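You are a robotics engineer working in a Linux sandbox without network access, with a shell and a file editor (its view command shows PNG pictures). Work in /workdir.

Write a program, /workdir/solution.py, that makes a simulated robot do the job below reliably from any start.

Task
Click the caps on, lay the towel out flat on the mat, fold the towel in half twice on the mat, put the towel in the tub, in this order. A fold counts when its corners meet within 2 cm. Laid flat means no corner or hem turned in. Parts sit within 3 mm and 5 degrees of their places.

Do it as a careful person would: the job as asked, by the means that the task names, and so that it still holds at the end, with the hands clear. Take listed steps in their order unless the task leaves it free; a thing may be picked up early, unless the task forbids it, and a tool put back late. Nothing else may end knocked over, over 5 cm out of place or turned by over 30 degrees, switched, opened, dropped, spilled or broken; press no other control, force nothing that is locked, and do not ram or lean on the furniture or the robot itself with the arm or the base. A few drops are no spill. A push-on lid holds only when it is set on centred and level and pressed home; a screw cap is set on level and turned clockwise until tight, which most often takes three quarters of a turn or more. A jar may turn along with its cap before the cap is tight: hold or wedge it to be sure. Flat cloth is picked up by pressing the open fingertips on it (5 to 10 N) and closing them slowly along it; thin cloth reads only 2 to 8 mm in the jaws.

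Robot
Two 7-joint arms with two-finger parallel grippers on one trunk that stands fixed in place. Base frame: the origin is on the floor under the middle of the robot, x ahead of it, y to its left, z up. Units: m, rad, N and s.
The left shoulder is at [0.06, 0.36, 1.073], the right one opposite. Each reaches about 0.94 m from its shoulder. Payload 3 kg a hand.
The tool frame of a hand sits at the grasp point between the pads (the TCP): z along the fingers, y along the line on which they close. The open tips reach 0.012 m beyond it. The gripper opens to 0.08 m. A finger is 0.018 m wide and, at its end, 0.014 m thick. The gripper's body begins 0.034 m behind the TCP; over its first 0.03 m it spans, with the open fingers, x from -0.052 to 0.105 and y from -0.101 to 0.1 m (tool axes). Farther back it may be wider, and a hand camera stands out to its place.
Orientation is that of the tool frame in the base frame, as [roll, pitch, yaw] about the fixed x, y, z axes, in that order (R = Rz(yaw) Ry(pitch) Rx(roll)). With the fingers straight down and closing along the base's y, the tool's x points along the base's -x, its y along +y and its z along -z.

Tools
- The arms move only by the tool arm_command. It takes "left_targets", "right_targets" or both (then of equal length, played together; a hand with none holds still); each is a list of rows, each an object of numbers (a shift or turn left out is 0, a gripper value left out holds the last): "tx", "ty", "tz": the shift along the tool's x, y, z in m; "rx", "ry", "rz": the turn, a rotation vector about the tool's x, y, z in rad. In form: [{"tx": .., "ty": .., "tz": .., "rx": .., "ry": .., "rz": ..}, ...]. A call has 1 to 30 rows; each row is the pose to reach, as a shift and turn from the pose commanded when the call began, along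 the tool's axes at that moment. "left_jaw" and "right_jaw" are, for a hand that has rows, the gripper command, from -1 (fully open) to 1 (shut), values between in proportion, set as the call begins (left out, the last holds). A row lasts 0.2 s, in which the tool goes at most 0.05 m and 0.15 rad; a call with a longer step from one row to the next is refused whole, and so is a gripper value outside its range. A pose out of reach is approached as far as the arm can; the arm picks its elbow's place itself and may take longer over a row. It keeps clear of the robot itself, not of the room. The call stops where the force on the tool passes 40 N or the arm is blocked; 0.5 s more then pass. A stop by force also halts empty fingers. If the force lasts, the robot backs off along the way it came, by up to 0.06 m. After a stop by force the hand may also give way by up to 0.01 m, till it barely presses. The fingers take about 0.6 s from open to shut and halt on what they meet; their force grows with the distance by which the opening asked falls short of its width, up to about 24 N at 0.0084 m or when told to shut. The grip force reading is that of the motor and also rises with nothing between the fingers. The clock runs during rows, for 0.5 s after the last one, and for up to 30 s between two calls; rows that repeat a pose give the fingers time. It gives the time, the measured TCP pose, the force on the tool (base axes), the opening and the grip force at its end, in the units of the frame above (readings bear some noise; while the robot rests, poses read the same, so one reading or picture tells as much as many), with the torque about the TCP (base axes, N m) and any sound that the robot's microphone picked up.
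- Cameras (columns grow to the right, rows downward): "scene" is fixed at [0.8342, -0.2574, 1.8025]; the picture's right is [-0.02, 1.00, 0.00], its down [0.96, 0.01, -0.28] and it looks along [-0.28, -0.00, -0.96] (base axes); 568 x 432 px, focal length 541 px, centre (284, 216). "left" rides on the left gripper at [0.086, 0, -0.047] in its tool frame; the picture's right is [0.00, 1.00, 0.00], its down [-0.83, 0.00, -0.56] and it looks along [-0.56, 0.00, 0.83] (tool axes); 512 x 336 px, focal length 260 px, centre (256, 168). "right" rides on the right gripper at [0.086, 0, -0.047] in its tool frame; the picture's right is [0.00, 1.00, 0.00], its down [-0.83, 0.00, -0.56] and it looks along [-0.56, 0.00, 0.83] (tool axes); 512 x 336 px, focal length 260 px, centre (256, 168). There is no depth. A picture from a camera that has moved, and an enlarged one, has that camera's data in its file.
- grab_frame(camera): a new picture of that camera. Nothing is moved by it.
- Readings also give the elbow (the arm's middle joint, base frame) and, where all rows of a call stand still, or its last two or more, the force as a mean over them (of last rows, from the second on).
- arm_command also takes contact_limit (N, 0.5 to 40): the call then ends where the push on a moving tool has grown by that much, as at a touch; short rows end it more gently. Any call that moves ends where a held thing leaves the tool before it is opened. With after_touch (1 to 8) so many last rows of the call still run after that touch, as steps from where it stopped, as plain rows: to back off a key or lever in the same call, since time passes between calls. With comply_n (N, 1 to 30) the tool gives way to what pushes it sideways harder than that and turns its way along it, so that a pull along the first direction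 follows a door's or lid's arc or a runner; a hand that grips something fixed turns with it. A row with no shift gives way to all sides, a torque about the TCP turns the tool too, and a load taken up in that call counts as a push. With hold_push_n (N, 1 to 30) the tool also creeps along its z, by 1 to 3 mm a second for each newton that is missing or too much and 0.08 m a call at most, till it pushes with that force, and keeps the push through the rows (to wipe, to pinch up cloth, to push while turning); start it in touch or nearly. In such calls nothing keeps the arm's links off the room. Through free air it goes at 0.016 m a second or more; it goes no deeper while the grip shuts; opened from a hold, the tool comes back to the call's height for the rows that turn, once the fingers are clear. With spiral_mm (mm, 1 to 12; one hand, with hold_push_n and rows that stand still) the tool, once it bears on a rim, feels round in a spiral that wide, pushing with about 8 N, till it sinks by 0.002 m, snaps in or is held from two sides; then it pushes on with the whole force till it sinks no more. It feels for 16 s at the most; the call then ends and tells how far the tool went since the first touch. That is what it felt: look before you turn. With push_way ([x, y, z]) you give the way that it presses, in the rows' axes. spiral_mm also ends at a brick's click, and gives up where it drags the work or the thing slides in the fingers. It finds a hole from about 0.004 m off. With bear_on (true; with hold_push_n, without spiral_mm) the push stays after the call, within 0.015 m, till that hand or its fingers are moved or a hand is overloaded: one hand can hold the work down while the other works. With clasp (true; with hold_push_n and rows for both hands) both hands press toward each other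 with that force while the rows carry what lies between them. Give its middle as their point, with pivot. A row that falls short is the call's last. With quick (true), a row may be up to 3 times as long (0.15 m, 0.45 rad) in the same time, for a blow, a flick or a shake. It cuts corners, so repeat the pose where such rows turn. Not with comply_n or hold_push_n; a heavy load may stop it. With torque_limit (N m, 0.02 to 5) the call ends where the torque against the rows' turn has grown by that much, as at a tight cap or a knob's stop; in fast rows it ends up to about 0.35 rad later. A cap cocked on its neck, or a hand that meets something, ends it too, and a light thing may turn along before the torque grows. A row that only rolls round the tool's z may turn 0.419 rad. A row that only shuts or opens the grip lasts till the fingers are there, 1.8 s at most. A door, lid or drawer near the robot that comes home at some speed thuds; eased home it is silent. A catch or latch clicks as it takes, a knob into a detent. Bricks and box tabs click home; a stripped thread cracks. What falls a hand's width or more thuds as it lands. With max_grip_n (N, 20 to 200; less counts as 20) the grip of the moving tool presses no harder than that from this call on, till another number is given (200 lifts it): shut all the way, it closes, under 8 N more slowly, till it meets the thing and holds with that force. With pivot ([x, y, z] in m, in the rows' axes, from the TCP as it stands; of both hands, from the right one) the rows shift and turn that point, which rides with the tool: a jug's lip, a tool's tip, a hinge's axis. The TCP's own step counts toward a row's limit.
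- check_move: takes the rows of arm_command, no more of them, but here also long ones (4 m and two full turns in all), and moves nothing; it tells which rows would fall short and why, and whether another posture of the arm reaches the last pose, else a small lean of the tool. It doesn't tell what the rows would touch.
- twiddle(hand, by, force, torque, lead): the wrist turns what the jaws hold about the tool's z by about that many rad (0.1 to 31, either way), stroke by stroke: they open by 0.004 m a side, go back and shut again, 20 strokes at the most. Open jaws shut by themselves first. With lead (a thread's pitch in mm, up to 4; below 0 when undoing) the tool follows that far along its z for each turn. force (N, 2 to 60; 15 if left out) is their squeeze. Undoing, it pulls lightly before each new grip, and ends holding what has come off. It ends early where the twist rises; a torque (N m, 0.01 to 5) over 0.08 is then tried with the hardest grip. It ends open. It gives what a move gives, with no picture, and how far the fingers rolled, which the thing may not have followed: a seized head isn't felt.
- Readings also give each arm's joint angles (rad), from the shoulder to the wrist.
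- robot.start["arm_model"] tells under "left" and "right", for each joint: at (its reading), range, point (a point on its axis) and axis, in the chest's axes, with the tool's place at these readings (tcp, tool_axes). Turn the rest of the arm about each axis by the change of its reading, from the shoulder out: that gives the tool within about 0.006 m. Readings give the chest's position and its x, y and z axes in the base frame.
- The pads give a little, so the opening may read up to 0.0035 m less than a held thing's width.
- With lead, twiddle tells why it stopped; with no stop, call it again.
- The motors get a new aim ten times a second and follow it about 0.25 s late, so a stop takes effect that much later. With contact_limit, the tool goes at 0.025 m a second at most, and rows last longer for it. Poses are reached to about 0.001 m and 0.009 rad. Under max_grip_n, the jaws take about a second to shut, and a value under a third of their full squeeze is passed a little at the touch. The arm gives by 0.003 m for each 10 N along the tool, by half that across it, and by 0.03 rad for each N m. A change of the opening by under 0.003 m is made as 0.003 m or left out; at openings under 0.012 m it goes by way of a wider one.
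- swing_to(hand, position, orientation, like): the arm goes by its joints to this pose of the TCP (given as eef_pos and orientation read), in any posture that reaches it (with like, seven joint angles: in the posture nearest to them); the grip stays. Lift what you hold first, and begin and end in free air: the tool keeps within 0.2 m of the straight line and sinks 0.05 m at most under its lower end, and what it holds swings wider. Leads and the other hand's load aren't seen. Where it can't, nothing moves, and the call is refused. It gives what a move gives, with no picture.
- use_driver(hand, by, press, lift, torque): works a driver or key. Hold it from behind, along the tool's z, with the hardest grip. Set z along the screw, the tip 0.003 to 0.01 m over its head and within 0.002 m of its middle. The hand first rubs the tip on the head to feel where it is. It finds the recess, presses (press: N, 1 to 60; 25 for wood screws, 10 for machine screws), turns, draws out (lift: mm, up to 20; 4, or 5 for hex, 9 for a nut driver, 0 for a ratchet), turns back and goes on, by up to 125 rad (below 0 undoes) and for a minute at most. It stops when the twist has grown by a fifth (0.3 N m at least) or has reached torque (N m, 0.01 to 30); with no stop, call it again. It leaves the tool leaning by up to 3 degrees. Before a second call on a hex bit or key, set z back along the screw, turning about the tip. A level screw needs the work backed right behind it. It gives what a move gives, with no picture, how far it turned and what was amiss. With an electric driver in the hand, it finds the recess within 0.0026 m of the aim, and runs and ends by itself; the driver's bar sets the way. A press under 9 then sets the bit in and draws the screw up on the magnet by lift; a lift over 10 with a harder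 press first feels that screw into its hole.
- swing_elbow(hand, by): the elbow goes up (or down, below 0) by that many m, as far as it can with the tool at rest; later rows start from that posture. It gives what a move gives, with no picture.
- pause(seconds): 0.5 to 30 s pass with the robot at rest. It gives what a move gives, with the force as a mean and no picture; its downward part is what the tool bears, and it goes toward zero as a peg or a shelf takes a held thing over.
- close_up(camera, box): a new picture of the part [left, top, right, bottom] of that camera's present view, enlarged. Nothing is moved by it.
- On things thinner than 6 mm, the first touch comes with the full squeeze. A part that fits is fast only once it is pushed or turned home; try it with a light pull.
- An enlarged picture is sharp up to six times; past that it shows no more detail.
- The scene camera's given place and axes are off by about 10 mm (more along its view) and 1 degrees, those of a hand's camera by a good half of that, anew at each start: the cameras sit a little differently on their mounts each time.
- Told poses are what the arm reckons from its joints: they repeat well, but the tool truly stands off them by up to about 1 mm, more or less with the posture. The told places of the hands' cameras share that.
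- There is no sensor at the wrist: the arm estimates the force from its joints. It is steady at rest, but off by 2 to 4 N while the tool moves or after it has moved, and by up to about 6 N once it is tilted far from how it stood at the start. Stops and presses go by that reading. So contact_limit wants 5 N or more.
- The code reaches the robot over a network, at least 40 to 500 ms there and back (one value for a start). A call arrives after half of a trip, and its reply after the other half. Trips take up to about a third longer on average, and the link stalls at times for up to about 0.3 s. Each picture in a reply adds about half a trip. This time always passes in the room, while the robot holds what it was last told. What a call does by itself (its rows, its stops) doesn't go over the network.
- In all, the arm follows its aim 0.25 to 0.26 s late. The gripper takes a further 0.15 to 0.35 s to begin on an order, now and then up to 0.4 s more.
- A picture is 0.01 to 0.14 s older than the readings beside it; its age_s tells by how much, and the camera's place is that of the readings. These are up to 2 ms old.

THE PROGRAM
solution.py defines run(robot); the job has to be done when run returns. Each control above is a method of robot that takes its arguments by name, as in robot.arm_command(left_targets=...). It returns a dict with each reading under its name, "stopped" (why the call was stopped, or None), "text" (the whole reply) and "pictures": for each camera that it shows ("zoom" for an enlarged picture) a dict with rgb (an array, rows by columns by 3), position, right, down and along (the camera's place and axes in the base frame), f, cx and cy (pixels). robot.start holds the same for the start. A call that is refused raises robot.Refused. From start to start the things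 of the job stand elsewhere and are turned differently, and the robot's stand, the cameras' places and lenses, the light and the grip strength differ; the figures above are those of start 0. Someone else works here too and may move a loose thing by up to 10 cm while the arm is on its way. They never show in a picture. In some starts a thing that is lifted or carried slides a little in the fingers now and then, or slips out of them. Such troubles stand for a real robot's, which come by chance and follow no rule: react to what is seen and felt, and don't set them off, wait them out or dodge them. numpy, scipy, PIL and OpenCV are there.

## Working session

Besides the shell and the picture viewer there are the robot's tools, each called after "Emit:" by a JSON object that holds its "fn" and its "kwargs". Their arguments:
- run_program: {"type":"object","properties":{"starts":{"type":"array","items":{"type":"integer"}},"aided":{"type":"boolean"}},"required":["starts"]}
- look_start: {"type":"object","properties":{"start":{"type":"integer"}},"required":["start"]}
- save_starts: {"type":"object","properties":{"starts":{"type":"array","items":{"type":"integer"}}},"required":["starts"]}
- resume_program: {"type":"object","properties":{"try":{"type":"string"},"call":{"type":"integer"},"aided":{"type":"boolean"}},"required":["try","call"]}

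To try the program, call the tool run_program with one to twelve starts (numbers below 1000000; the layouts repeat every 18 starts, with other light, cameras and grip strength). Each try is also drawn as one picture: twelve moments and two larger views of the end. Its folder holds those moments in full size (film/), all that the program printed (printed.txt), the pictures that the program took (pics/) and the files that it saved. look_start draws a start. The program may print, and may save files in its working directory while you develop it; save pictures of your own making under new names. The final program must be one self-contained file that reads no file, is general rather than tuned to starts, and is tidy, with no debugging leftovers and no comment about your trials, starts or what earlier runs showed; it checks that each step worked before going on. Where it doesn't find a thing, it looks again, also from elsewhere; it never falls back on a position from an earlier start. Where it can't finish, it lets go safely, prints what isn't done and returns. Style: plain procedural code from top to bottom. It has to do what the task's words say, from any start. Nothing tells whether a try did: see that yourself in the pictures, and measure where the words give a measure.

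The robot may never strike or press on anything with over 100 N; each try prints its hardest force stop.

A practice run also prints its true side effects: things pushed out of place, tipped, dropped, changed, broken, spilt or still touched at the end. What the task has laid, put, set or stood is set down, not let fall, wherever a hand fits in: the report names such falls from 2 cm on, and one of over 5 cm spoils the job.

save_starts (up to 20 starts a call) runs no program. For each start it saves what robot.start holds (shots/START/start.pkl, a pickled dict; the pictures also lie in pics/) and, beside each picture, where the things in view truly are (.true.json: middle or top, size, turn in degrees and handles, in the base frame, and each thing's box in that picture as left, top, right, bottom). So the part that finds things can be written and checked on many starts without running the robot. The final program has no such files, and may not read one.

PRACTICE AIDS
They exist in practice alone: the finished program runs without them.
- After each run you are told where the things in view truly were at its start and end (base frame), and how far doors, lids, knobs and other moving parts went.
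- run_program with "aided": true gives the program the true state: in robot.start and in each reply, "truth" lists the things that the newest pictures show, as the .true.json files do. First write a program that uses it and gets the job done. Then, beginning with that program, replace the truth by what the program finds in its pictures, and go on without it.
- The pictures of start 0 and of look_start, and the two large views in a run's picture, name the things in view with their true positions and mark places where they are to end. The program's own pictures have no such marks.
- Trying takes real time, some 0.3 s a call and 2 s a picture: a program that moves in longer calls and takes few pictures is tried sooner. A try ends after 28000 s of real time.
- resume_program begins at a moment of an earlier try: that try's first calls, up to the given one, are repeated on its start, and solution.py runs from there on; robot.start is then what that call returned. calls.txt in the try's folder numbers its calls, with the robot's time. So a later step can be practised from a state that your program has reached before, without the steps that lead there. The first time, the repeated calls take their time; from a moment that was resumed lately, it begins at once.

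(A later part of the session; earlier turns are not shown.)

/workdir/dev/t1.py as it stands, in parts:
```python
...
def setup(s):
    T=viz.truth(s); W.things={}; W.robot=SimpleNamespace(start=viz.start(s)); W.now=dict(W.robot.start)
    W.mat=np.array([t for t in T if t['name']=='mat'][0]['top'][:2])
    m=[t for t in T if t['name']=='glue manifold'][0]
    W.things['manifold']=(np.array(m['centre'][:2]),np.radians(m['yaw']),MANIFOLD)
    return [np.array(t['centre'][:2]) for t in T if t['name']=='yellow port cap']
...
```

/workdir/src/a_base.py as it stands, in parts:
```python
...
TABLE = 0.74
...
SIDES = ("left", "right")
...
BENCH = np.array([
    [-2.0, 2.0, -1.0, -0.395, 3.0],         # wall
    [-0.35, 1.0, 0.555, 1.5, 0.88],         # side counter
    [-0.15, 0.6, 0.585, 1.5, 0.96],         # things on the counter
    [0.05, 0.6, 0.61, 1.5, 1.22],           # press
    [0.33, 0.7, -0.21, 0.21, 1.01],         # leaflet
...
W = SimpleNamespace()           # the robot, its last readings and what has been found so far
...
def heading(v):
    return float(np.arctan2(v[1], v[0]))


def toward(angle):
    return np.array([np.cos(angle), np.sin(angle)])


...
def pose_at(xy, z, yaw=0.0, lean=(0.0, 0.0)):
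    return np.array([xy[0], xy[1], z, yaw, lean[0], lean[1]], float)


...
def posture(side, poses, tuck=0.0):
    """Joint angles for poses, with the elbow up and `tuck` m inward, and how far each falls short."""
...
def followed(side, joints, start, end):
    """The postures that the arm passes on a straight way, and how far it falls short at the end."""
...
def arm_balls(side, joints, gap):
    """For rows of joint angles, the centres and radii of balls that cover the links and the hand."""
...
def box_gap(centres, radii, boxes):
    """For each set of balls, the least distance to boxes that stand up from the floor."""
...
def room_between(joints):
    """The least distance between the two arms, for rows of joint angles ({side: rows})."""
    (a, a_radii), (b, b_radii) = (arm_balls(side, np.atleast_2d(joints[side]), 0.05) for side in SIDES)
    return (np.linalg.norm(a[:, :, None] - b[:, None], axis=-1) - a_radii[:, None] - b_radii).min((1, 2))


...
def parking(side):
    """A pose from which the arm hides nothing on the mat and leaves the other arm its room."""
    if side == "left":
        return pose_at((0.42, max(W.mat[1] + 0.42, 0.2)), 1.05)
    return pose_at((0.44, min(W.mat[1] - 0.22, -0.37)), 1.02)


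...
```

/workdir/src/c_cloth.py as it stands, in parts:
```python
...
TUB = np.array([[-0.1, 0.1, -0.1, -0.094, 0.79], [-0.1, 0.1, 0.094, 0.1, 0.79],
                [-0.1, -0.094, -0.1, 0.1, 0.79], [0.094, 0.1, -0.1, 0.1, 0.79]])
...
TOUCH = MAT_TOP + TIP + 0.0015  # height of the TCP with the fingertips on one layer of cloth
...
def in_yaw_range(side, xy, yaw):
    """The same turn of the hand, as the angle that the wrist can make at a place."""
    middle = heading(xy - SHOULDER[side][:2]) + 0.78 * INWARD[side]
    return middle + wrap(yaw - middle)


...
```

```bash
cd /workdir && cat dev/dev.py dev/mk.sh dev/y1.py dev/t1.py dev/t6.py dev/off.py
```

```text
# ---------------------------------------------------------------- development only
import time, json, pickle, os
np.set_printoptions(precision=4, suppress=True, linewidth=200)
class Log:
    def __init__(self, robot):
        self.r = robot; self.start = robot.start; self.Refused = robot.Refused; self.n = 0
        self.put('start', {}, robot.start)
    def put(self, name, kw, r):
        with open('log.jsonl', 'a') as f:
            f.write(json.dumps({'n': self.n, 'call': name, 'kw': kw, 'r': {k: v for k, v in r.items() if k not in ('pictures', 'text')}}, default=lambda o: np.asarray(o).tolist()) + '\n')
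        if name == 'swing_to' and abs(np.array(r[kw['hand'] + '_joint angles']) - kw['like']).max() > 0.1: say('POSTURE', np.round(kw['like'], 2), np.round(r[kw['hand'] + '_joint angles'], 2))
        odd = [f'{k}: {v}' for k, v in r.items() if 'reach' in k or 'short' in k]
        if name != 'check_move' and ((r.get('stopped') and 'contact_limit' not in kw) or odd): say('ODD', (r.get('stopped') or '')[:90], str(odd)[:90])
    def __getattr__(self, name):
        def f(**kw):
            r = getattr(self.r, name)(**kw); self.n += 1; self.put(name, kw, r); return r
        return f
def say(*a):
    with open('notes.txt', 'a') as f:
        print('[%d %.0fs]' % (getattr(getattr(W, 'robot', None), 'n', 0), getattr(W, 'now', {}).get('t', 0)), *[{k: np.round(v, 3).tolist() for k, v in vars(x).items()} if isinstance(x, SimpleNamespace) else x for x in a], file=f)
def thing(name):
    return [t for t in W.now.get('truth', []) if t['name'] == name]
def show(tag, side):
    say(tag, side, (pose_of(side) - [*W.mat, 0, 0, 0, 0]).round(3), 'F', W.now[side + '_contact_force'], 'gap', opening(side), 'STOP' if W.now.get('stopped') else '')
def own(tag=''):
    t = thing('towel')
    say('true', tag, ' '.join('(%d,%d,%d)' % tuple(c) for c in np.round((np.array(t[0]['own_corners']) - [*W.mat, TABLE]) * 1000)) + ' open %s' % t[0]['lies_open'] if t else None)
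def which():
    L = {0: 0.663, 1: 0.4811, 2: 0.4093, 3: 0.4069, 4: 0.5888, 5: 0.5664, 6: 0.5196, 7: 0.4851, 8: 0.4822, 9: 0.4817, 10: 0.5131, 11: 0.4842, 12: 0.6504, 13: 0.6041, 14: 0.4091, 15: 0.5896, 16: 0.6065, 17: 0.6792}
    return min(L, key=lambda s: abs(L[s] - W.robot.start['left_eef_pos'][0]))
def keep():
    pickle.dump({k: v for k, v in vars(W).items() if k not in ('robot', 'now', 'view')}, open('state.pkl', 'wb'))
def quick_begin(robot, s=None):
    begin(Log(robot))
    s = which() if s is None else s
    f = f'/workdir/cache/{s}.pkl'
    if os.path.exists(f): vars(W).update(pickle.load(open(f, 'rb')))
    else:
        find_mat(); keep(); say('calibrated')
def last():
    return {k: v for k, v in W.last.items() if k != 'pictures'}
NPIC = [0]
def snap(tag, view, outline=None, marks=()):
    "top view with marks; x runs up, y runs left as the robot sees it"
    im = from_above(view, view.rgb, W.mat + [-0.3, -0.3], (0.56, 0.86), MAT_TOP + 0.002, CELL).copy()
    px = lambda p: tuple(int(v) for v in ((np.asarray(p)[:2] - W.mat + 0.3) / CELL)[::-1])
    if outline is not None:
        for p in outline[::4]: cv2.circle(im, px(p), 0, (255, 255, 255), -1)
    for p in marks: cv2.circle(im, px(p), 4, (255, 255, 0), 1)
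    im = im[::-1, ::-1].copy()
    t = thing('towel')
    for k, c in enumerate(t[0]['own_corners'] if t else []):
        q = np.array(px(c)); q = (im.shape[1] - 1 - int(q[0]), im.shape[0] - 1 - int(q[1]))
        cv2.circle(im, q, 2, (0, 255, 255), -1); cv2.putText(im, '%d:%d' % (k, round((c[2] - MAT_TOP) * 1000)), (q[0] + 4, q[1] - 4), 0, 0.45, (0, 255, 255), 1)
    NPIC[0] += 1
    cv2.imwrite('s%02d_%s.jpg' % (NPIC[0], tag), im[..., ::-1])
def brief(corners):
    return ' '.join('(%d,%d:%d)' % (*((c.xy - W.mat) * 1000), c.square * 100) for c in corners)
def resume_begin(robot, run):
    s = int(run.split('start')[1]) % 18
    log = Log(robot); now = dict(robot.start)
    first = json.loads(open(f'/workdir/runs/{run}/log.jsonl').readline())['r']
    log.start = pickle.load(open(f'/workdir/shots/{s}/start.pkl', 'rb'))
    begin(log); W.now.update({k: v for k, v in now.items()})
    vars(W).update(pickle.load(open(f'/workdir/runs/{run}/state.pkl', 'rb')))
def peek(tag, side, xy, half=0.05, z=0.745):
    "enlarged picture round a point"
    v = close_look(side, [[xy[0] + a, xy[1] + b, z] for a in (-half, half) for b in (-half, half)], 2)
    NPIC[0] += 1
    cv2.imwrite('s%02d_%s.jpg' % (NPIC[0], tag), v.rgb[..., ::-1])
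    return v
def true_corners():
    return np.array(thing('towel')[0]['own_corners'])
def variant():
    for k in range(20):
        try: os.mkdir(f'/workdir/dev/lock{k}'); return k
        except FileExistsError: pass
#!/bin/bash
cd /workdir; rm -rf dev/lock*; cat src/[a-y]_*.py dev/dev.py "$@" > solution.py; python3 -m py_compile solution.py; date
def true_things():
    m = [t for t in viz_truth() if t['name'] == 'glue manifold'][0]
    W.things['manifold'] = (np.array(m['centre'][:2]), np.radians(m['yaw']), MANIFOLD)
    W.things['tub'] = (W.mat + [-0.1, 0.325], 0.0, TUB)
def viz_truth():
    return [t for c in ('scene', 'left', 'right') for t in json.load(open(f'/workdir/shots/{which()}/pics/000_{c}.true.json'))['things']]
def run(robot):
    quick_begin(robot); true_things()
    W.towel = W.mat + [0.12, 0.33]; W.rounds = 6
    try: spread_towel()
    except Unfinished as e: say('UNFINISHED', e)
    keep()
exec(open('/workdir/dev/off.py').read())
sys.path.insert(0,'/workdir/dev'); import viz, time
def setup(s):
    T=viz.truth(s); W.things={}; W.robot=SimpleNamespace(start=viz.start(s)); W.now=dict(W.robot.start)
    W.mat=np.array([t for t in T if t['name']=='mat'][0]['top'][:2])
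    m=[t for t in T if t['name']=='glue manifold'][0]
    W.things['manifold']=(np.array(m['centre'][:2]),np.radians(m['yaw']),MANIFOLD)
    return [np.array(t['centre'][:2]) for t in T if t['name']=='yellow port cap']
if __name__=='__main__':
  setup(0)
  for side in SIDES:
    t0=time.time(); q,m=posture(side,pose_of(side)); print(q,m,joints_of(side),time.time()-t0); print(arm_balls(side,q,0)[0][0,:8])
    print(posture(side,pose_at((0.4,-0.4*INWARD[side]),0.76,0),0.14))
  for s in range(18):
    caps=setup(s); t0=time.time()
    f=lambda xy,z,o: ' '.join('%3d%s'%(round(1000*min(h.merit,0.02)),' tT'[int(h.tuck*10+.5)]) for h in holds_at(xy,z,o))
    P=sorted(ports_now(),key=lambda p:p[1])
    print('%2d'%s,' | '.join(f(p,CAP_SEATED,P) for p in P[:1]),' CAPS ',' | '.join(f(c,CAP_HOLD,caps) for c in caps), round(time.time()-t0,1))
exec(open('/workdir/dev/t1.py').read().split("if __name__")[0])
for s in (1,17,10,4,15,0,9):
    setup(s); W.things['tub']=(W.mat+[-0.1,0.325],0.0,TUB); W.towel=W.mat
    for side in SIDES: W.now[side+'_joint angles']=posture(side,parking(side))[0][0]
    C=lambda x,y,a: SimpleNamespace(xy=W.mat+[x,y],inward=toward(a),square=1)
    for name,a,b,hem in (('kite',C(0.12,0.39,-1.8),C(0.15,0.09,2.3),False),('kite2',C(0.12,0.39,-1.8),C(-0.01,0.11,0.5),False),('BC',C(-0.12,0.02,0),C(0.06,-0.17,1.9),True),('CB',C(0.06,0.2,-1.9),C(-0.12,0.0,0),True),('near',C(-0.14,0.15,-0.78),C(-0.14,-0.135,0.78),True),('far',C(0.14,0.15,-2.36),C(0.14,-0.135,2.36),True)):
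        t0=time.time(); p=plan_two_hands(SimpleNamespace(corners={'left':a,'right':b},span=np.linalg.norm(a.xy-b.xy),by_hem=hem))
        print(s,name,p and ([round(g[3],1) for g in p[0].values()],p[1],p[2].x,p[2].lean,round(p[2].turn,1)),round(time.time()-t0,1), '' if p else [len(pinch_poses(k,c)) for k,c in zip(SIDES,(a,b))])
# offline harness: load the sources into one namespace
import glob, json, pickle, sys
import numpy as np
from PIL import Image
src = ''.join(open(f).read() for f in sorted(glob.glob('/workdir/src/[a-y]_*.py')))
exec(compile(src, 'src', 'exec'), globals())
np.set_printoptions(precision=4, suppress=True, linewidth=200)
def pic(path):
    d = json.load(open(path[:-4] + '.json'))
    d = {k: (np.array(v) if isinstance(v, list) else v) for k, v in d.items()}
    d['rgb'] = np.array(Image.open(path).convert('RGB'))
    return d
def load(run):
    vars(W).update(pickle.load(open(f'/workdir/runs/{run}/state.pkl', 'rb')))
def logs(run):
    return [json.loads(l) for l in open(f'/workdir/runs/{run}/log.jsonl')]
def say(*a): print(*a)
```

```bash
cd /workdir && cat src/b_caps.py; cat dev/y2.py; ls runs; ls runs/014_start15
```

```text
# ---------------------------------------------------------------- finding caps and ports

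CAP_RADIUS = 0.010
CAP_HEIGHT = 0.017
PORT_TOP = 0.7875
CAP_HOLD = 0.757                # height of the TCP at a cap on the table
CAP_SEATED = 0.7925             # and with that cap home on its port
LEANS = (0.0, 0.2, -0.2, 0.35, -0.35, 0.5)
PORT_PLACES = 0.038 * np.array([-1.5, -0.5, 0.5, 1.5])
MANIFOLD = np.array([[-0.075, 0.075, -0.02, 0.02, 0.77],
                     *([place - 0.01, place + 0.01, -0.01, 0.01, 0.793] for place in PORT_PLACES)])


def yellow(view):
    """Where a picture shows the yellow of the caps or the brass of the ports."""
    r, g, b = channels(view)
    return (np.minimum(r, g) - b > 0.22 * np.maximum(r, g) + 4) & (g > 0.68 * r) & (g < 1.1 * r)


def disc_mean(image, radius, inner=0.0):
    """The mean of an image over a disc or ring (in cells) round each point."""
    span = np.arange(-int(radius), int(radius) + 1)
    distance = np.hypot(*np.meshgrid(span, span))
    kernel = np.float32((distance <= radius) & (distance >= inner))
    return cv2.filter2D(np.float32(image), -1, kernel / kernel.sum(), borderType=cv2.BORDER_CONSTANT)


def cylinder_mask(view, xy, low, high, radius):
    """The pixels that an upright cylinder covers."""
    rim = xy + radius * toward(np.linspace(0, 2 * np.pi, 16, endpoint=False)).T
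    pixels = project(view, np.vstack([np.c_[rim, [z] * 16] for z in (low, high)]))
    mask = np.zeros(view.rgb.shape[:2], np.uint8)
    return cv2.fillConvexPoly(mask, cv2.convexHull(np.int32(np.clip(pixels, -1e4, 1e4) * 8)), 1, shift=3) > 0


def find_bore(view, near, within=0.004):
    """The middle of an open port's dark bore near a point, or None."""
    cell, half = 0.00025, within + 0.008
    corner = near - half
    r, g, _ = channels(view)
    light = from_above(view, r + g, corner, (2 * half,) * 2, PORT_TOP, cell)
    core, rim = disc_mean(light, 0.002 / cell), disc_mean(light, 0.0062 / cell, 0.0046 / cell)
    offsets = np.stack(np.indices(light.shape), -1) * cell - half
    darkness = np.where(np.linalg.norm(offsets, axis=-1) < within, core / (rim + 1), 9)
    best = np.unravel_index(darkness.argmin(), light.shape)
    if darkness[best] > 0.6 or core[best] == 0:
        return None
    middle = offsets[best]
    for _ in range(3):
        inside = np.linalg.norm(offsets - middle, axis=-1) < 0.0046
        middle = offsets[inside & (light < 0.7 * core[best] + 0.3 * rim[best])].mean(0)
    return near + middle


def row_of_ports(spots):
    """The places of four evenly spaced ports that lie nearest to four spots."""
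    return np.mean(spots, 0) + np.outer(PORT_PLACES, unit(PORT_PLACES @ spots))


def find_ports(view):
    """Find the manifold as an evenly spaced row of four yellow spots; tells which ports are open."""
    cell, corner = 0.001, W.mat + [-0.3, -0.42]
    spots = from_above(view, np.float32(yellow(view)), corner, (0.56, 0.5), PORT_TOP - 0.008, cell)
    score = cv2.GaussianBlur(disc_mean(spots, 9) - disc_mean(spots, 20, 14), (0, 0), 2)
    peaks = corner + cell * np.argwhere((score == cv2.dilate(score, np.ones((21, 21)))) & (score > 0.15))
    best, least = None, 0.006
    for a, b in itertools.combinations(peaks, 2):
        spots = peaks[np.linalg.norm(row_of_ports([a, a, b, b])[:, None] - peaks, axis=-1).argmin(1)]
        misfit = np.linalg.norm(row_of_ports(spots) - spots, axis=1).max()
        if "manifold" in W.things:
            misfit += min(0.002, 0.1 * np.linalg.norm(spots.mean(0) - W.things["manifold"][0])) - 0.002
        if misfit < least:
            best, least = spots, misfit
    if best is None:
        return None
    bores = [find_bore(view, spot, 0.005) for spot in best]
    places = np.array([spot if bore is None else bore for spot, bore in zip(best, bores)])
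    is_open = np.array([bore is not None for bore in bores])
    along = unit(PORT_PLACES @ places)
    middle = np.average(places - np.outer(PORT_PLACES, along), 0, 1 + 4 * is_open)
    W.things["manifold"] = (middle, heading(along), MANIFOLD)
    return is_open


def ports_now():
    middle, yaw, _ = W.things["manifold"]
    return middle + np.outer(PORT_PLACES, toward(yaw))


def find_caps(view, middle, reach, cell):
    """The loose caps within reach of a point: where a cap's foot and its top would both be yellow."""
    mask = yellow(view)
    for port in ports_now():
        mask &= ~cylinder_mask(view, port, 0.768, 0.793, 0.0115)
    if has_cap():
        tcp = measured("right")[0]
        mask &= ~cylinder_mask(view, tcp[:2], tcp[2] - 0.02, tcp[2] + 0.005, 0.018)
    corner, score = middle - reach - 0.014, 0.0
    for z in (TABLE + 0.001, TABLE + CAP_HEIGHT - 0.002):
        plane = from_above(view, np.float32(mask), corner, (2 * reach + 0.028,) * 2, z, cell)
        score += disc_mean(plane, 0.0095 / cell) - 0.2 * disc_mean(plane, 0.013 / cell, 0.011 / cell)
    places = corner + cell * np.stack(np.indices(score.shape), -1)
    offsets = places - W.mat
    score[(abs(places - middle).max(-1) > reach) | (offsets[..., 0] > 0.2)
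          | ((offsets[..., 0] > 0.135) & (abs(offsets[..., 1] + 0.27) < 0.06))] = 0
    caps = []
    while score.max() > 1.4:
        near = np.linalg.norm(places - places[np.unravel_index(score.argmax(), score.shape)], axis=-1)
        caps.append(places[(near < 0.004) & (score > score.max() - 0.03)].mean(0))
        score[near < 0.017] = 0
    return caps


# ---------------------------------------------------------------- capping

def survey():
    """Look over the right part of the bench; returns the open ports and the loose caps."""
    caps, is_open = [], None
    for offset, yaw, distance, slant in (((-0.03, -0.24), 0.0, 0.34, 0.2), ((-0.03, -0.26), -1.4, 0.33, 0.4),
                                         ((0.0, -0.12), 0.3, 0.4, 0.4)):
        travel("right", looking("right", W.mat + offset, yaw, distance, slant))
        view = look("right")
        if find_ports(view) is None:
            continue
        seen = find_ports(close_look("right", np.c_[ports_now(), [PORT_TOP] * 4], 20))
        is_open = is_open if seen is None else seen
        caps += [xy for xy in find_caps(view, W.mat + [-0.05, -0.12], 0.3, 0.001)
                 if all(np.linalg.norm(xy - cap) > 0.012 for cap in caps)]
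        if is_open is not None and len(caps) + has_cap() == is_open.sum():
            break
    if is_open is None:
        raise Unfinished("the manifold was not found")
    return list(ports_now()[is_open]), caps


def has_cap():
    return 0.015 < opening("right") < 0.023


def holding(hold, above=0.0):
    """The pose of the right hand for a hold on a cap: it leans about its closing line."""
    return pose_at(hold.xy - hold.shy * toward(hold.yaw), hold.z + 0.006 * abs(hold.lean) + above,
                   hold.yaw, hold.lean * toward(hold.yaw))


def holds_at(xy, z, others, shy=0.0):
    """For each lean, the roomiest hold on a cap among others; `shy` keeps the pads back from its middle."""
    post = np.array([[-0.008, 0.008, -0.008, 0.008, TABLE + CAP_HEIGHT if z < 0.77 else 0.793]])
    things = [(other, 0.0, post) for other in others if np.linalg.norm(other - xy) > 0.01]
    if z < 0.77:
        things.append(W.things["manifold"])
    best = []
    for lean in LEANS:
        options = []
        for tuck in (0.0, 0.1, 0.2):
            holds = [SimpleNamespace(xy=xy, z=z, shy=shy, lean=lean, yaw=yaw, tuck=tuck)
                     for yaw in np.arange(-2.9, 3.0, 0.125)]
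            for hold, space in zip(holds, room("right", [holding(hold) for hold in holds], 0.034, things, tuck)):
                hold.merit = min(space, 0.012) - 0.0005 * abs(hold.yaw) - 0.004 * abs(lean) - 0.007 * tuck
            options += holds
        best.append(max(options, key=lambda hold: hold.merit))
    return best


def go_over(hold, above, gap=None):
    travel("right", holding(hold), gap, 0.825, hold.tuck, above)


def take_cap(hold):
    """Look at a cap from close by and grip it; tells whether it is in the fingers."""
    go_over(hold, 0.06, 0.034)
    seen = find_caps(close_look("right", [[*hold.xy, 0.75]], 70), hold.xy, 0.005, 0.00025)
    say('seen', [xy - hold.xy for xy in seen])
    if not seen or abs(seen[0] - hold.xy).max() > 0.0045:
        return False
    hold.xy = seen[0]
    if not move({"right": [holding(hold, 0.04), holding(hold)]}, step=0.005, contact_limit=8):
        stand(["right"], gap=0.0, max_grip_n=200)
    show('took', 'right')
    move({"right": holding(hold, 0.06)}, step=0.025, gaps=None if has_cap() else {"right": 0.034})
    return has_cap()


def let_go_of_cap():
    stand(["right"], gap=0.03)
    move({"right": raised(pose_of("right"), 0.04)})


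def set_cap_down(taken, caps):
    """Stand the cap that is in the fingers on a free place of the mat."""
    spots = [W.mat + (x, y) for x in (0.0, -0.08, 0.06) for y in (-0.08, -0.03, 0.02)]
    spot = max(spots, key=lambda xy: min(0.14, *np.linalg.norm(np.array([*caps, *ports_now()]) - xy, axis=1)))
    hold = holds_at(spot, taken.z, caps)[LEANS.index(taken.lean)]
    go_over(hold, 0.02)
    move({"right": holding(hold, -0.003)}, step=0.002, contact_limit=5)
    let_go_of_cap()


def press_down(**options):
    stand(["right"], 10, hold_push_n=26, push_way=(-measured("right")[1][2]).tolist(), **options)
    show('pressed %s %d' % (options, W.snaps), 'right')


def push_cap_on(hold):
    """Find the port's bore from close by, set the held cap on it and press until it snaps."""
    go_over(hold, 0.033)
    bore = find_bore(close_look("right", [[*hold.xy, PORT_TOP]], 45), hold.xy, 0.008)
    say('bore', None if bore is None else bore - hold.xy)
    if bore is None or not has_cap():
        return
    hold.xy, snaps = bore, W.snaps
    if move({"right": [holding(hold, 0.018), holding(hold, -0.008)]}, step=0.002, contact_limit=7):
        show('touch %d' % W.snaps, 'right')
        if pose_of("right")[2] > holding(hold, 0.006)[2]:
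            press_down(spiral_mm=4)
        if W.snaps == snaps and pose_of("right")[2] < holding(hold, 0.006)[2]:
            press_down()
    if W.snaps > snaps:
        let_go_of_cap()
    else:
        move({"right": holding(hold, 0.04)}, step=0.01)


def press_caps_home():
    """Press on every cap with shut fingertips."""
    for port in ports_now():
        hold = max(holds_at(port, 0.805, ports_now()), key=lambda hold: hold.merit)
        go_over(hold, 0.02, 0.0)
        if move({"right": holding(hold, -0.007)}, step=0.002, contact_limit=7):
            press_down()
        move({"right": holding(hold, 0.025)})


def cap_the_ports():
    taken = None
    park("left")
    for _ in range(16):
        ports, caps = survey()
        say('survey', len(ports), np.array(caps).round(3).tolist(), W.snaps, has_cap())
        if has_cap():
            set_cap_down(taken, caps)
            continue
        if not ports or not caps:
            break
        sets = holds_at(min(ports, key=lambda xy: xy[1]), CAP_SEATED, ports_now())
        enough = min(0.003, max(hold.merit for hold in sets) - 0.002)
        pairs = [pair for cap in caps for pair in zip(holds_at(cap, CAP_HOLD, caps), sets)]
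        taken, seat = max(pairs, key=lambda pair: min(pair[0].merit, pair[1].merit) + 0.1 * pair[0].merit)
        hemmed_in = [cap for cap in caps if abs(cap - W.mat).max() > 0.13]
        if not hemmed_in or (taken.merit > 0.002 and seat.merit > enough):
            say('plan', taken, seat)
            if take_cap(taken):
                push_cap_on(seat)
        else:
            taken = max((hold for cap in hemmed_in for shy in (0.0, 0.004)
                         for hold in holds_at(cap, CAP_HOLD + 0.004, caps, shy)), key=lambda hold: hold.merit)
            say('aside', taken)
            if take_cap(taken):
                set_cap_down(taken, caps)
    if ports:
        raise Unfinished(f"{len(ports)} of the ports have no cap")
    if W.snaps < len(PORT_PLACES):
        press_caps_home()
def touch(pose, n=7):
    move({'right': raised(pose, -0.01)}, step=0.003, contact_limit=5)
    z = pose_of('right')[2]; f = W.now['right_contact_force'][2]
    move({'right': raised(pose_of('right'), -0.0003 * n)}, rest=1); say('touch', z, f, pose_of('right')[2], W.now['right_contact_force'])
def test(tag, xy, yaw, gap, spread=True, lift=0.05, n=8, slow=False):
    yaw = in_yaw_range('right', xy, yaw)
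    pose = pose_at(xy, PINCH_Z, yaw)
    travel('right', raised(pose, 0.015), gap, 0.80)
    touch(pose, n)
    if slow:
        for g in np.arange(gap - 0.008, 0.012, -0.008): stand(['right'], 1, g, max_grip_n=20)
        peek(tag + '_half', 'right', xy, 0.04)
    stand(['right'], 3, 0.0, max_grip_n=20); show(tag, 'right')
    if not holds_cloth('right'):
        move({'right': raised(pose, 0.03)}); return
    move({'right': raised(pose, lift)}, step=0.03); peek(tag + '_up', 'right', xy, 0.045, 0.775); own('up')
    move({'right': raised(pose, 0.008)}, step=0.03)
    if spread:
        touch(pose, 4); stand(['right'], 3, gap)
    else: stand(['right'], 2, gap)
    move({'right': raised(pose, 0.045)}, step=0.03); peek(tag + '_after', 'right', xy, 0.05); own()
def stroke(tag, points, yaw, n, at):
    pose = pose_at(points[0], PINCH_Z, in_yaw_range('right', points[0], yaw))
    travel('right', raised(pose, 0.025), 0.0, 0.80)
    if n: touch(pose, n); z = pose_of('right')[2] - 0.0003 * n
    else: z = PINCH_Z + 0.002; move({'right': raised(pose, 0.002)}, step=0.01)
    if len(points) > 1:
        here = measured('right'); 
        move({'right': [pose_at(p, pose_of('right')[2], pose[3]) for p in points[1:]]}, step=0.008); show('slid', 'right')
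    move({'right': raised(pose_of('right'), 0.045)}, step=0.03); peek(tag, 'right', at, 0.04); own(tag)
def run(robot):
    v = variant()
    resume_begin(robot, '014_start15')
    look('right'); C = true_corners()[:, :2]; mid = C.mean(0); own()
    C = np.array([[0.435, -0.521], [0.712, -0.48], [0.682, -0.196], [0.398, -0.24]])
    def on(a, b, s, d):
        e = unit(C[b] - C[a]); n = left_of(e) * np.sign(left_of(e) @ (mid - C[a]))
        return C[a] + s * e + d * n, heading(n)
    def corner(k):
        c = true_corners()[k, :2]; return c, unit(mid - c)
    if v == 0:
        c, i = corner(2); test('wide', c + 0.052 * i, heading(i) + np.pi / 2, 0.08)
        test('h80', *on(0, 3, 0.14, 0.010), 0.08, n=10)
        test('h80slow', *on(2, 3, 0.15, 0.010), 0.08, n=8, slow=True)
        xy, yaw = on(0, 1, 0.13, 0.02); test('across', xy, yaw - np.pi / 2, 0.05)
        test('mid', mid, 0, 0.08, n=10)
        c, i = corner(2); test('wideoff', c + 0.03 * i, heading(i) + np.pi / 2, 0.07)
    else:
        c, i = corner(3); stroke('in3', [c - 0.012 * i, c + 0.02 * i], heading(i) - np.pi / 2, 6, c)
        stroke('out3', [c + 0.03 * i, c - 0.01 * i], heading(i) - np.pi / 2, 3, c)
        c, i = corner(1); stroke('brush1', [c + 0.025 * i, c - 0.03 * i], heading(i) + np.pi, 0, c)
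        stroke('iron1', [c - 0.02 * i], heading(i) + np.pi, 12, c)
        c, i = corner(2); test('s25', c + 0.005 * i, heading(i) + np.pi / 2, 0.04)
        c, i = corner(2); test('s32', c + 0.012 * i, heading(i) + np.pi / 2, 0.04)
    outline = see_towel(W.mat); snap('end', W.view, outline); own()
    keep()
002_start13
003_start0
004_start1
004_start16
004_start3
004_start9
005_start0
005_start1
005_start13
005_start14
005_start16
005_start2
006_start16
006_start4
007_start16
008_start1
008_start10
008_start13
008_start15
009_start1
009_start10
009_start13
009_start15
010_start1
010_start10
010_start15
011_start0
011_start10
011_start13
011_start15
011_start2
011_start9
012_start0
012_start11
012_start13
012_start15
012_start2
012_start6
013_start0
013_start1
013_start13
013_start15
013_start2
013_start9
014_start0
014_start1
014_start13
014_start15
014_start2
014_start9
015_start15
016_start15
017_start15
018_start15
calls.txt
film
film.png
log.jsonl
notes.txt
pics
printed.txt
s01_one.jpg
s02_two.jpg
s03_two.jpg
s04_end.jpg
solution.py
state.pkl
```

View /workdir/start0/pics/000_scene.png

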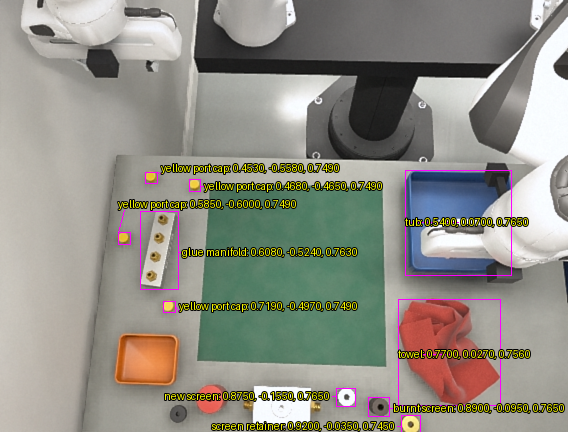

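```bash
cd /workdir && cat > dev/t7.py <<'EOF'
exec(open('/workdir/dev/t1.py').read().split("if __name__")[0])
NAMES=['wall','counter','cthings','press','leaflet','bell','fbase','stem','news','burnt','ret','tray']
def worst(side, joints, gap):
    centres, radii = arm_balls(side, joints, gap)
    out=[]
    for b,n in zip(BENCH,NAMES):
        g=np.array([box_gap(centres[:,k:k+1]-[*W.mat,0], radii[k:k+1], b[None]) for k in range(len(radii))])
        k,r=np.unravel_index(g.argmin(),g.shape); out.append((round(g.min(),3),n,int(k),int(r)))
    g=((centres[...,2]-radii)[:,:-6]-TABLE+0.004).T; k,r=np.unravel_index(g.argmin(),g.shape); out.append((round(g.min(),3),'table',int(k),int(r)))
    for n,(middle,yaw,boxes) in W.things.items():
        turn = Rotation.from_rotvec([0, 0, yaw]).as_matrix()
        c=(centres - [*middle, 0]) @ turn
        g=np.array([box_gap(c[:,k:k+1], radii[k:k+1], boxes) for k in range(len(radii))])
        k,r=np.unravel_index(g.argmin(),g.shape); out.append((round(g.min(),3),n,int(k),int(r)))
    return [(float(a),b,c,d) for a,b,c,d in sorted(out)[:3] if a<0.01]
def explain(ways, starts):
    paths={}
    for side, way in ways.items():
        path = [starts[side][None]]; misses=[]
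        for start, end in zip(way, way[1:]):
            leg, miss = followed(side, path[-1][-1], start, end); misses.append(round(miss,3))
            path.append(leg[np.linspace(0, len(leg) - 1, 7, dtype=int)[1:]])
        paths[side] = np.vstack(path)
        print('   ',side, misses if max(misses)>0.002 else '', worst(side, paths[side], 0.03))
    if len(paths)==2:
        r=room_between(paths); print('    between',r.min().round(3),r.argmin())
def prep(s):
    setup(s); W.things['tub']=(W.mat+[-0.1,0.325],0.0,TUB); W.towel=W.mat
    for side in SIDES: W.now[side+'_joint angles']=posture(side,parking(side))[0][0]
C=lambda x,y,a: SimpleNamespace(xy=W.mat+[x,y],inward=toward(a),square=1)
if __name__=='__main__':
  for s in (1,4,0):
    prep(s)
    for name,a,b,hem in (('kite',C(0.12,0.39,-1.8),C(0.15,0.09,2.3),False),('near',C(-0.14,0.15,-0.78),C(-0.14,-0.135,0.78),True),('far',C(0.14,0.15,-2.36),C(0.14,-0.135,2.36),True)):
        print(s,name)
        for side,c in zip(SIDES,(a,b)):
            for half in (0.5,-0.5):
                xy=c.xy+0.016*c.inward
                yaw=in_yaw_range(side,xy,heading(c.inward)+half*np.pi)
                p=pose_at(xy,TOUCH,yaw); q,m=posture(side,p)
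                print('  ',side,round(yaw,2),m.round(3),q[0].round(2),worst(side,q,0.045))
EOF
python3 dev/t7.py
```

```text
1 kite
   left -0.23 [0.] [ 0.23  0.71  0.    1.93 -0.    0.5   0.  ] [(-0.06, 'table', 5, 0)]
   left -3.37 [0.] [ 0.23  0.71 -0.    1.93  0.    0.5  -3.14] [(-0.06, 'table', 5, 0)]
   right 3.87 [0.] [ 0.46  0.89  0.    1.57 -0.    0.68 -3.41] [(0.009, 'fbase', 50, 0)]
   right 0.73 [0.] [ 0.46  0.89  0.    1.57 -0.    0.68 -0.27] [(0.009, 'fbase', 8, 0)]
1 near
   left 0.79 [0.] [ 0.82  0.54  0.    2.3  -0.    0.31  1.61] [(-0.078, 'table', 5, 0), (0.0, 'tub', 5, 0)]
   left -2.35 [0.] [ 0.82  0.54 -0.    2.3   0.    0.31 -1.53] [(-0.078, 'table', 5, 0), (-0.0, 'tub', 5, 0)]
   right 2.35 [0.] [ 0.23  0.34 -0.    2.78 -0.    0.02 -2.12] []
   right -0.79 [0.] [ 0.23  0.34 -0.    2.78 -0.    0.02  1.02] []
1 far
   left -0.79 [0.] [ 0.55  0.96  0.    1.44 -0.    0.75 -0.24] [(-0.047, 'news', 5, 0), (-0.027, 'fbase', 5, 0), (-0.026, 'table', 5, 0)]
   left -3.93 [0.] [ 0.55  0.96 -0.    1.43  0.    0.75 -3.38] [(-0.048, 'news', 5, 0), (-0.027, 'fbase', 5, 0), (-0.025, 'table', 5, 0)]
   right 3.93 [0.068] [ 0.11  0.71  0.02  1.93 -0.03  0.5  -3.55] []
   right 0.79 [0.] [ 0.13  0.71  0.    1.93 -0.    0.5  -0.66] [(-0.004, 'manifold', 56, 0), (0.009, 'bell', 8, 0)]
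4 kite
   left -0.23 [0.] [ 0.62  0.84  0.    1.67 -0.    0.63  0.39] [(-0.043, 'table', 5, 0)]
   left -3.37 [0.] [ 0.62  0.84  0.    1.67  0.    0.63 -2.75] [(-0.043, 'table', 5, 0)]
   right 3.87 [0.06] [ 0.07  0.63  0.02  2.09 -0.03  0.42 -3.55] [(0.006, 'burnt', 56, 0)]
   right 0.73 [0.] [ 0.1   0.63  0.    2.09 -0.    0.42 -0.63] [(0.009, 'fbase', 8, 0)]
4 near
   left 0.79 [0.] [1.12 0.9  0.   1.55 0.   0.69 1.91] [(-0.035, 'table', 5, 0), (0.002, 'tub', 28, 0)]
   left -2.35 [0.] [ 1.12  0.9   0.    1.55 -0.    0.69 -1.23] [(-0.035, 'table', 5, 0), (0.002, 'tub', 30, 0)]
   right 2.35 [0.] [-0.51  0.32 -0.    2.83 -0.   -0.01 -2.86] []
   right -0.79 [0.] [-0.51  0.32 -0.    2.83 -0.   -0.01  0.28] []
4 far
   left -0.79 [0.124] [ 0.84  1.6  -0.    0.65  0.    1.44  0.05] [(-0.161, 'table', 5, 0), (-0.054, 'tub', 2, 0), (-0.042, 'cthings', 6, 0)]
   left -3.93 [0.125] [ 0.84  1.6  -0.    0.65  0.    1.44 -3.09] [(-0.178, 'table', 56, 0), (-0.054, 'tub', 2, 0), (-0.042, 'cthings', 6, 0)]
   right -2.35 [0.012] [-0.29  0.65 -0.    2.05  0.01  0.44  2.02] [(0.006, 'bell', 50, 0)]
   right 0.79 [0.] [-0.29  0.65  0.    2.05 -0.    0.44 -1.08] [(0.009, 'bell', 8, 0)]
0 kite
   left -0.23 [0.] [ 0.33  1.03  0.    1.3  -0.    0.81  0.1 ] [(-0.015, 'table', 5, 0)]
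   left -3.37 [0.] [ 0.33  1.03  0.    1.3  -0.    0.81 -3.04] [(-0.015, 'table', 5, 0)]
   right 3.87 [0.012] [ 0.28  1.07  0.    1.22 -0.01  0.85 -3.55] []
   right 0.73 [0.] [ 0.28  1.07 -0.    1.22  0.    0.85 -0.45] [(0.009, 'fbase', 8, 0)]
0 near
   left 0.79 [0.] [ 0.81  0.8   0.    1.74 -0.    0.59  1.6 ] [(-0.048, 'table', 5, 0), (0.002, 'tub', 28, 0)]
   left -2.35 [0.] [ 0.81  0.8   0.    1.74 -0.    0.59 -1.54] [(-0.048, 'table', 5, 0), (0.002, 'tub', 30, 0)]
   right 2.35 [0.] [-0.04  0.44 -0.    2.51  0.    0.19 -2.39] []
   right -0.79 [0.] [-0.04  0.44 -0.    2.51 -0.    0.19  0.75] []
0 far
   left -0.79 [0.42] [ 0.59  1.54  0.    0.65 -0.    1.56 -0.2 ] [(-0.11, 'table', 54, 0), (-0.041, 'tub', 58, 0), (0.002, 'news', 5, 0)]
   left -3.93 [0.42] [ 0.59  1.54  0.    0.65  0.    1.57 -3.34] [(-0.142, 'table', 56, 0), (-0.042, 'tub', 58, 0), (0.002, 'news', 5, 0)]
   right -2.35 [0.086] [-0.    0.94 -0.03  1.47  0.04  0.73  2.02] [(-0.007, 'bell', 50, 0)]
   right 0.79 [0.] [-0.03  0.94 -0.    1.47  0.    0.73 -0.82] [(0.009, 'bell', 8, 0)]
```

```bash
cd /workdir && cat runs/014_start15/notes.txt; sed -n '/handling cloth/,/development only/p' runs/014_start15/solution.py | head -150
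```

```text
[7 7s] AREA 0.0227 [([0.115, 0.257], 124, [46, 4], 3.8, 4.2), ([0.165, 0.233], 122, [90, 45], 2.7, 4.9), ([0.218, 0.432], 123, [57, 55], 1.8, 3.5), ([0.131, 0.377], 164, [49, 5], 4.7, 0.0), ([0.259, 0.401], 131, [54, 104], 0.4, 0.5), ([0.155, 0.396], 175, [4, 41], 5.7, 0.0), ([0.098, 0.345], 126, [63, 53], 1.4, 2.6), ([0.177, 0.42], 145, [36, 54], 1.9, 0.1)]
[7 7s]  ([[0.15, 0.317, 0.001], [0.152, 0.243, 0.003], [0.132, 0.272, 0.021], [0.211, 0.417, 0.001]], 0.28)
[10 10s] again [array([0.0022, 0.    ])]
[14 19s] pinch left [ 0.219  0.413  0.755  0.203 -0.189 -0.045] F [-0.4, -0.6, 6.9] gap 0.0027 
[18 30s] ODD stopped in row 18 (left hand): the force on the tool passed its limit at 40 N (the reading []
[20 38s] tight way -0.009879000659096072
[28 49s] AREA 0.0339 [([0.118, 0.375], 69, [67, 299], 1.9, 3.0), ([0.082, 0.052], 91, [47, 47], 2.0, 1.5), ([-0.004, 0.151], 86, [65, 73], 1.3, 3.0), ([0.066, 0.348], 124, [51, 56], 1.5, 1.5), ([0.158, 0.067], 127, [51, 79], 1.9, 0.8)]
[28 49s]  ([[0.013, 0.17, 0.002], [0.08, 0.049, 0.002], [0.055, 0.207, 0.001], [0.101, 0.347, 0.012]], 0.4)
[32 58s] again [array([-0.0018, -0.0008])]
[36 66s] pinch left [ 0.079  0.336  0.757  0.146 -0.595 -0.091] F [-0.5, 0.9, 6.1] gap 0.0027 
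[40 72s] again [array([-0.007 ,  0.0177])]
[44 81s] pinch right [ 0.008  0.175  0.755  1.87   0.002 -0.001] F [2.1, -1.8, 6.1] gap 0.003 
[47 90s] taut left [-0.2    0.111  1.071  0.588 -0.001 -0.002] F [-0.7, -3.1, -0.6] gap 0.0027 STOP
[47 90s] taut right [-0.202 -0.073  1.069  2.322  0.003  0.005] F [0.5, 1.7, -0.2] gap 0.003 STOP
[47 90s] span 0.18012259502842123
[48 90s] hang ([[-0.192, -0.093, 0.314], [-0.173, -0.106, 0.077], [-0.186, 0.169, 0.1], [-0.183, 0.121, 0.336]], 0.17)
[51 98s] tight way -0.014496708426018818
[58 110s] POSTURE [-0.06 -0.01 -0.    2.08 -0.02  1.36 -0.06] [ 0.16 -0.01 -0.22  2.08 -0.02  1.36 -0.05]
[60 114s] AREA 0.0704 [([0.156, 0.169], 88, [251, 279], 2.1, 0.6), ([-0.099, -0.113], 95, [206, 285], 1.2, 1.1), ([0.142, -0.107], 89, [59, 241], 1.9, 2.3), ([-0.084, 0.178], 104, [55, 242], 1.2, 1.0)]
[60 114s]  ([[0.109, -0.102, 0.013], [-0.101, -0.117, 0.002], [-0.086, 0.176, 0.017], [0.147, 0.135, 0.004]], 0.82)
[64 122s] again [array([-0.0026, -0.0026])]
[68 130s] pinch left [-0.077  0.159  0.758 -1.722  0.093  0.588] F [0.6, -2.6, 6.3] gap 0.0019 
[69 131s] tight way -0.03126611037933513
[72 136s] again [array([-0.002,  0.   ])]
[76 145s] pinch right [-0.087 -0.099  0.754 -0.802  0.006  0.006] F [0.3, 2.7, 14.5] gap 0.0024 
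[79 153s] taut left [-0.199  0.155  1.071 -1.69   0.001 -0.002] F [0.9, -3.4, 0.2] gap 0.0019 STOP
[79 153s] taut right [-0.199 -0.116  1.07  -0.767  0.    -0.003] F [0.6, 2.2, 0.0] gap 0.0027 STOP
[79 153s] span 0.26770150901310796
[80 153s] hang ([[-0.126, -0.137, 0.079], [-0.198, -0.118, 0.318], [-0.198, 0.161, 0.329], [-0.177, 0.11, 0.064]], 0.13)
[90 172s] POSTURE [-0.14 -0.04  0.    2.12 -0.04  1.35 -0.12] [ 0.03 -0.04 -0.16  2.12 -0.04  1.36 -0.11]
[92 177s] AREA 0.0830 [([0.14, 0.155], 93, [274, 284], 1.3, 0.7), ([-0.103, -0.163], 111, [55, 268], 2.0, 0.8), ([0.157, -0.131], 126, [50, 262], 2.1, 2.1), ([0.175, -0.095], 138, [134, 48], 2.3, 2.1), ([-0.147, 0.088], 138, [257, 37], 2.6, 4.6), ([-0.134, 0.113], 130, [35, 90], 3.6, 0.6)]
[92 177s]  ([[-0.105, -0.164, 0.002], [0.154, -0.108, 0.013], [0.142, 0.158, 0.002], [-0.134, 0.098, 0.002]], 0.97)
# ---------------------------------------------------------------- handling cloth

PINCH_Z = MAT_TOP + TIP + 0.001
PINCH_GAP = 0.045


def in_yaw_range(side, xy, yaw):
    """The same turn of the hand, as the angle that the wrist can make at a place."""
    middle = heading(xy - SHOULDER[side][:2]) + 0.78 * INWARD[side]
    return middle + wrap(yaw - middle)


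def pinch_plan(side, corner, turns=(0.0, 0.4, -0.4, 0.78, -0.78)):
    """The best pose for pinching a corner, and its merit, which is below zero where there is no room."""
    xy, poses, costs = corner.xy + 0.018 * corner.inward, [], []
    for turn, half, lean in itertools.product(turns, (0.5, -0.5), (0.0, 0.2, -0.2, 0.4, -0.4, -0.6, -0.8)):
        yaw = in_yaw_range(side, xy, heading(corner.inward) + turn + half * np.pi)
        poses.append(pose_at(xy, PINCH_Z + 0.006 * abs(lean), yaw, lean * toward(yaw)))
        costs.append(0.004 * abs(turn) + 0.004 * abs(lean) + 0.001 * abs(yaw))
    merits = np.minimum(room(side, np.array(poses), PINCH_GAP), 0.012) - costs
    return poses[merits.argmax()], merits.max()


def holds_cloth(side):
    return 0.0007 < opening(side) < 0.03


def pinch(side, corner, pose):
    """Press the open fingertips on a corner and close them along it; tells whether they hold cloth."""
    travel(side, pose, PINCH_GAP, 0.86, above=0.06)
    view = look(side)
    outline, _ = towel_in([bench_map(view, red(view))])
    if outline is None or np.linalg.norm(outline - corner.xy, axis=1).min() > 0.025:
        return False
    again = [seen.xy - corner.xy for seen in corners_of(outline) if np.linalg.norm(seen.xy - corner.xy) < 0.035]
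    say('again', again)
    if again:
        pose = pose + [*min(again, key=np.linalg.norm), 0, 0, 0, 0]
    move({side: raised(pose, 0.025)})
    move({side: raised(pose, -0.01)}, step=0.004, contact_limit=5)
    down = (-measured(side)[1][2]).tolist()
    stand([side], 3, hold_push_n=7, push_way=down)
    stand([side], 3, 0.0, hold_push_n=7, push_way=down, max_grip_n=20)
    show('pinch', side)
    move({side: raised(pose_of(side), 0.008) + [*(0.02 * corner.inward), 0, 0, 0, 0]}, step=0.02)
    return holds_cloth(side)


def let_go(*sides):
    stand(sides, 2, 0.04)
    move({side: raised(pose_of(side), 0.07) for side in sides}, step=0.02)


def release_pose(side, xy, yaw):
    """The pose, turned as little as may be from `yaw`, in which a hand has room on the bench."""
    poses = np.array([within_reach(side, pose_at(xy, PINCH_Z + 0.012, yaw + turn)) for turn in np.arange(-1.6, 1.7, 0.2)])
    merits = np.minimum(room(side, poses, 0.04), 0.008) - 0.003 * abs(poses[:, 3] - yaw)
    return poses[merits.argmax()], merits.max()


def lay_by_one(side, start, end):
    """Hang the towel from one hand over `start` and draw it down onto the bench toward `end`."""
    here = pose_of(side)
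    last, _ = release_pose(side, end, in_yaw_range(side, end, here[3]))
    move({side: [within_reach(side, pose_at(xy, z, yaw)) for xy, z, yaw in
                 ((here[:2], 0.80, here[3]), (0.5 * (here[:2] + W.towel), 1.0, here[3]), (W.towel, 1.17, last[3]), (start, 1.17, last[3]))]}, rest=3)
    move({side: [within_reach(side, pose_at(start + part * (end - start), z, last[3]))
                 for part, z in ((0.0, 1.14), (0.2, 1.10), (0.5, 0.98), (0.8, 0.85))] + [last]}, step=0.035)
    let_go(side)


def stretch():
    """Draw the hands apart until the cloth between them is taut; returns their distance."""
    here = {side: pose_of(side) for side in SIDES}
    line = here["left"][:2] - here["right"][:2]
    more = (0.42 - np.linalg.norm(line)) * unit(line)
    stopped = move({side: here[side] - [*(INWARD[side] * more / 2), 0, 0, 0, 0] for side in SIDES}, step=0.003, contact_limit=5)
    show('taut', 'left'); show('taut', 'right')
    return np.linalg.norm(pose_of("left")[:3] - pose_of("right")[:3])


def lay_by_two():
    """Hang the towel from both hands and draw it down onto the mat, away from the robot."""
    here = {side: pose_of(side) for side in SIDES}
    line = here["left"][:2] - here["right"][:2]
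    middle, span, angle = (here["left"][:2] + here["right"][:2]) / 2, np.linalg.norm(line), wrap(heading(line) - np.pi / 2)

    def both(xy, z, turned, span):
        return {side: within_reach(side, pose_at(xy - INWARD[side] * span / 2 * toward(np.pi / 2 + angle * (1 - turned)), z,
                                                 here[side][3] - angle * turned)) for side in SIDES}

    def go(*steps, **options):
        return move({side: [step[side] for step in steps] for side in SIDES}, **options)

    start = W.mat + [-0.2, 0.02]
    go(both(middle, 0.82, 0, span), both(middle, 1.0, 0, span), *(both(middle + part * (start - middle), 1.07, part, span) for part in (0.25, 0.5, 0.75, 1.0)))
    span = stretch() - 0.004
    say('span', span); look('scene'); own('hang')
    if not all(map(holds_cloth, SIDES)):
        say('LOST')
    low = 0.28 if span < 0.28 else 0.23
    start, end = W.mat + [-0.24, 0.02], W.mat + [0.125 if span < 0.28 else 0.08, 0.02]
    last = {side: release_pose(side, pose[:2], pose[3])[0] for side, pose in both(end, 0.8, 1, span).items()}
    go(both(start, 1.07, 1, span), both(start, TABLE + low + 0.02, 1, span), both(start + [0.06, 0], TABLE + low - 0.01, 1, span), both(end - [0.1, 0], 0.84, 1, span), last, step=0.03)
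    let_go(*SIDES)
    return span

# ---------------------------------------------------------------- development only
```

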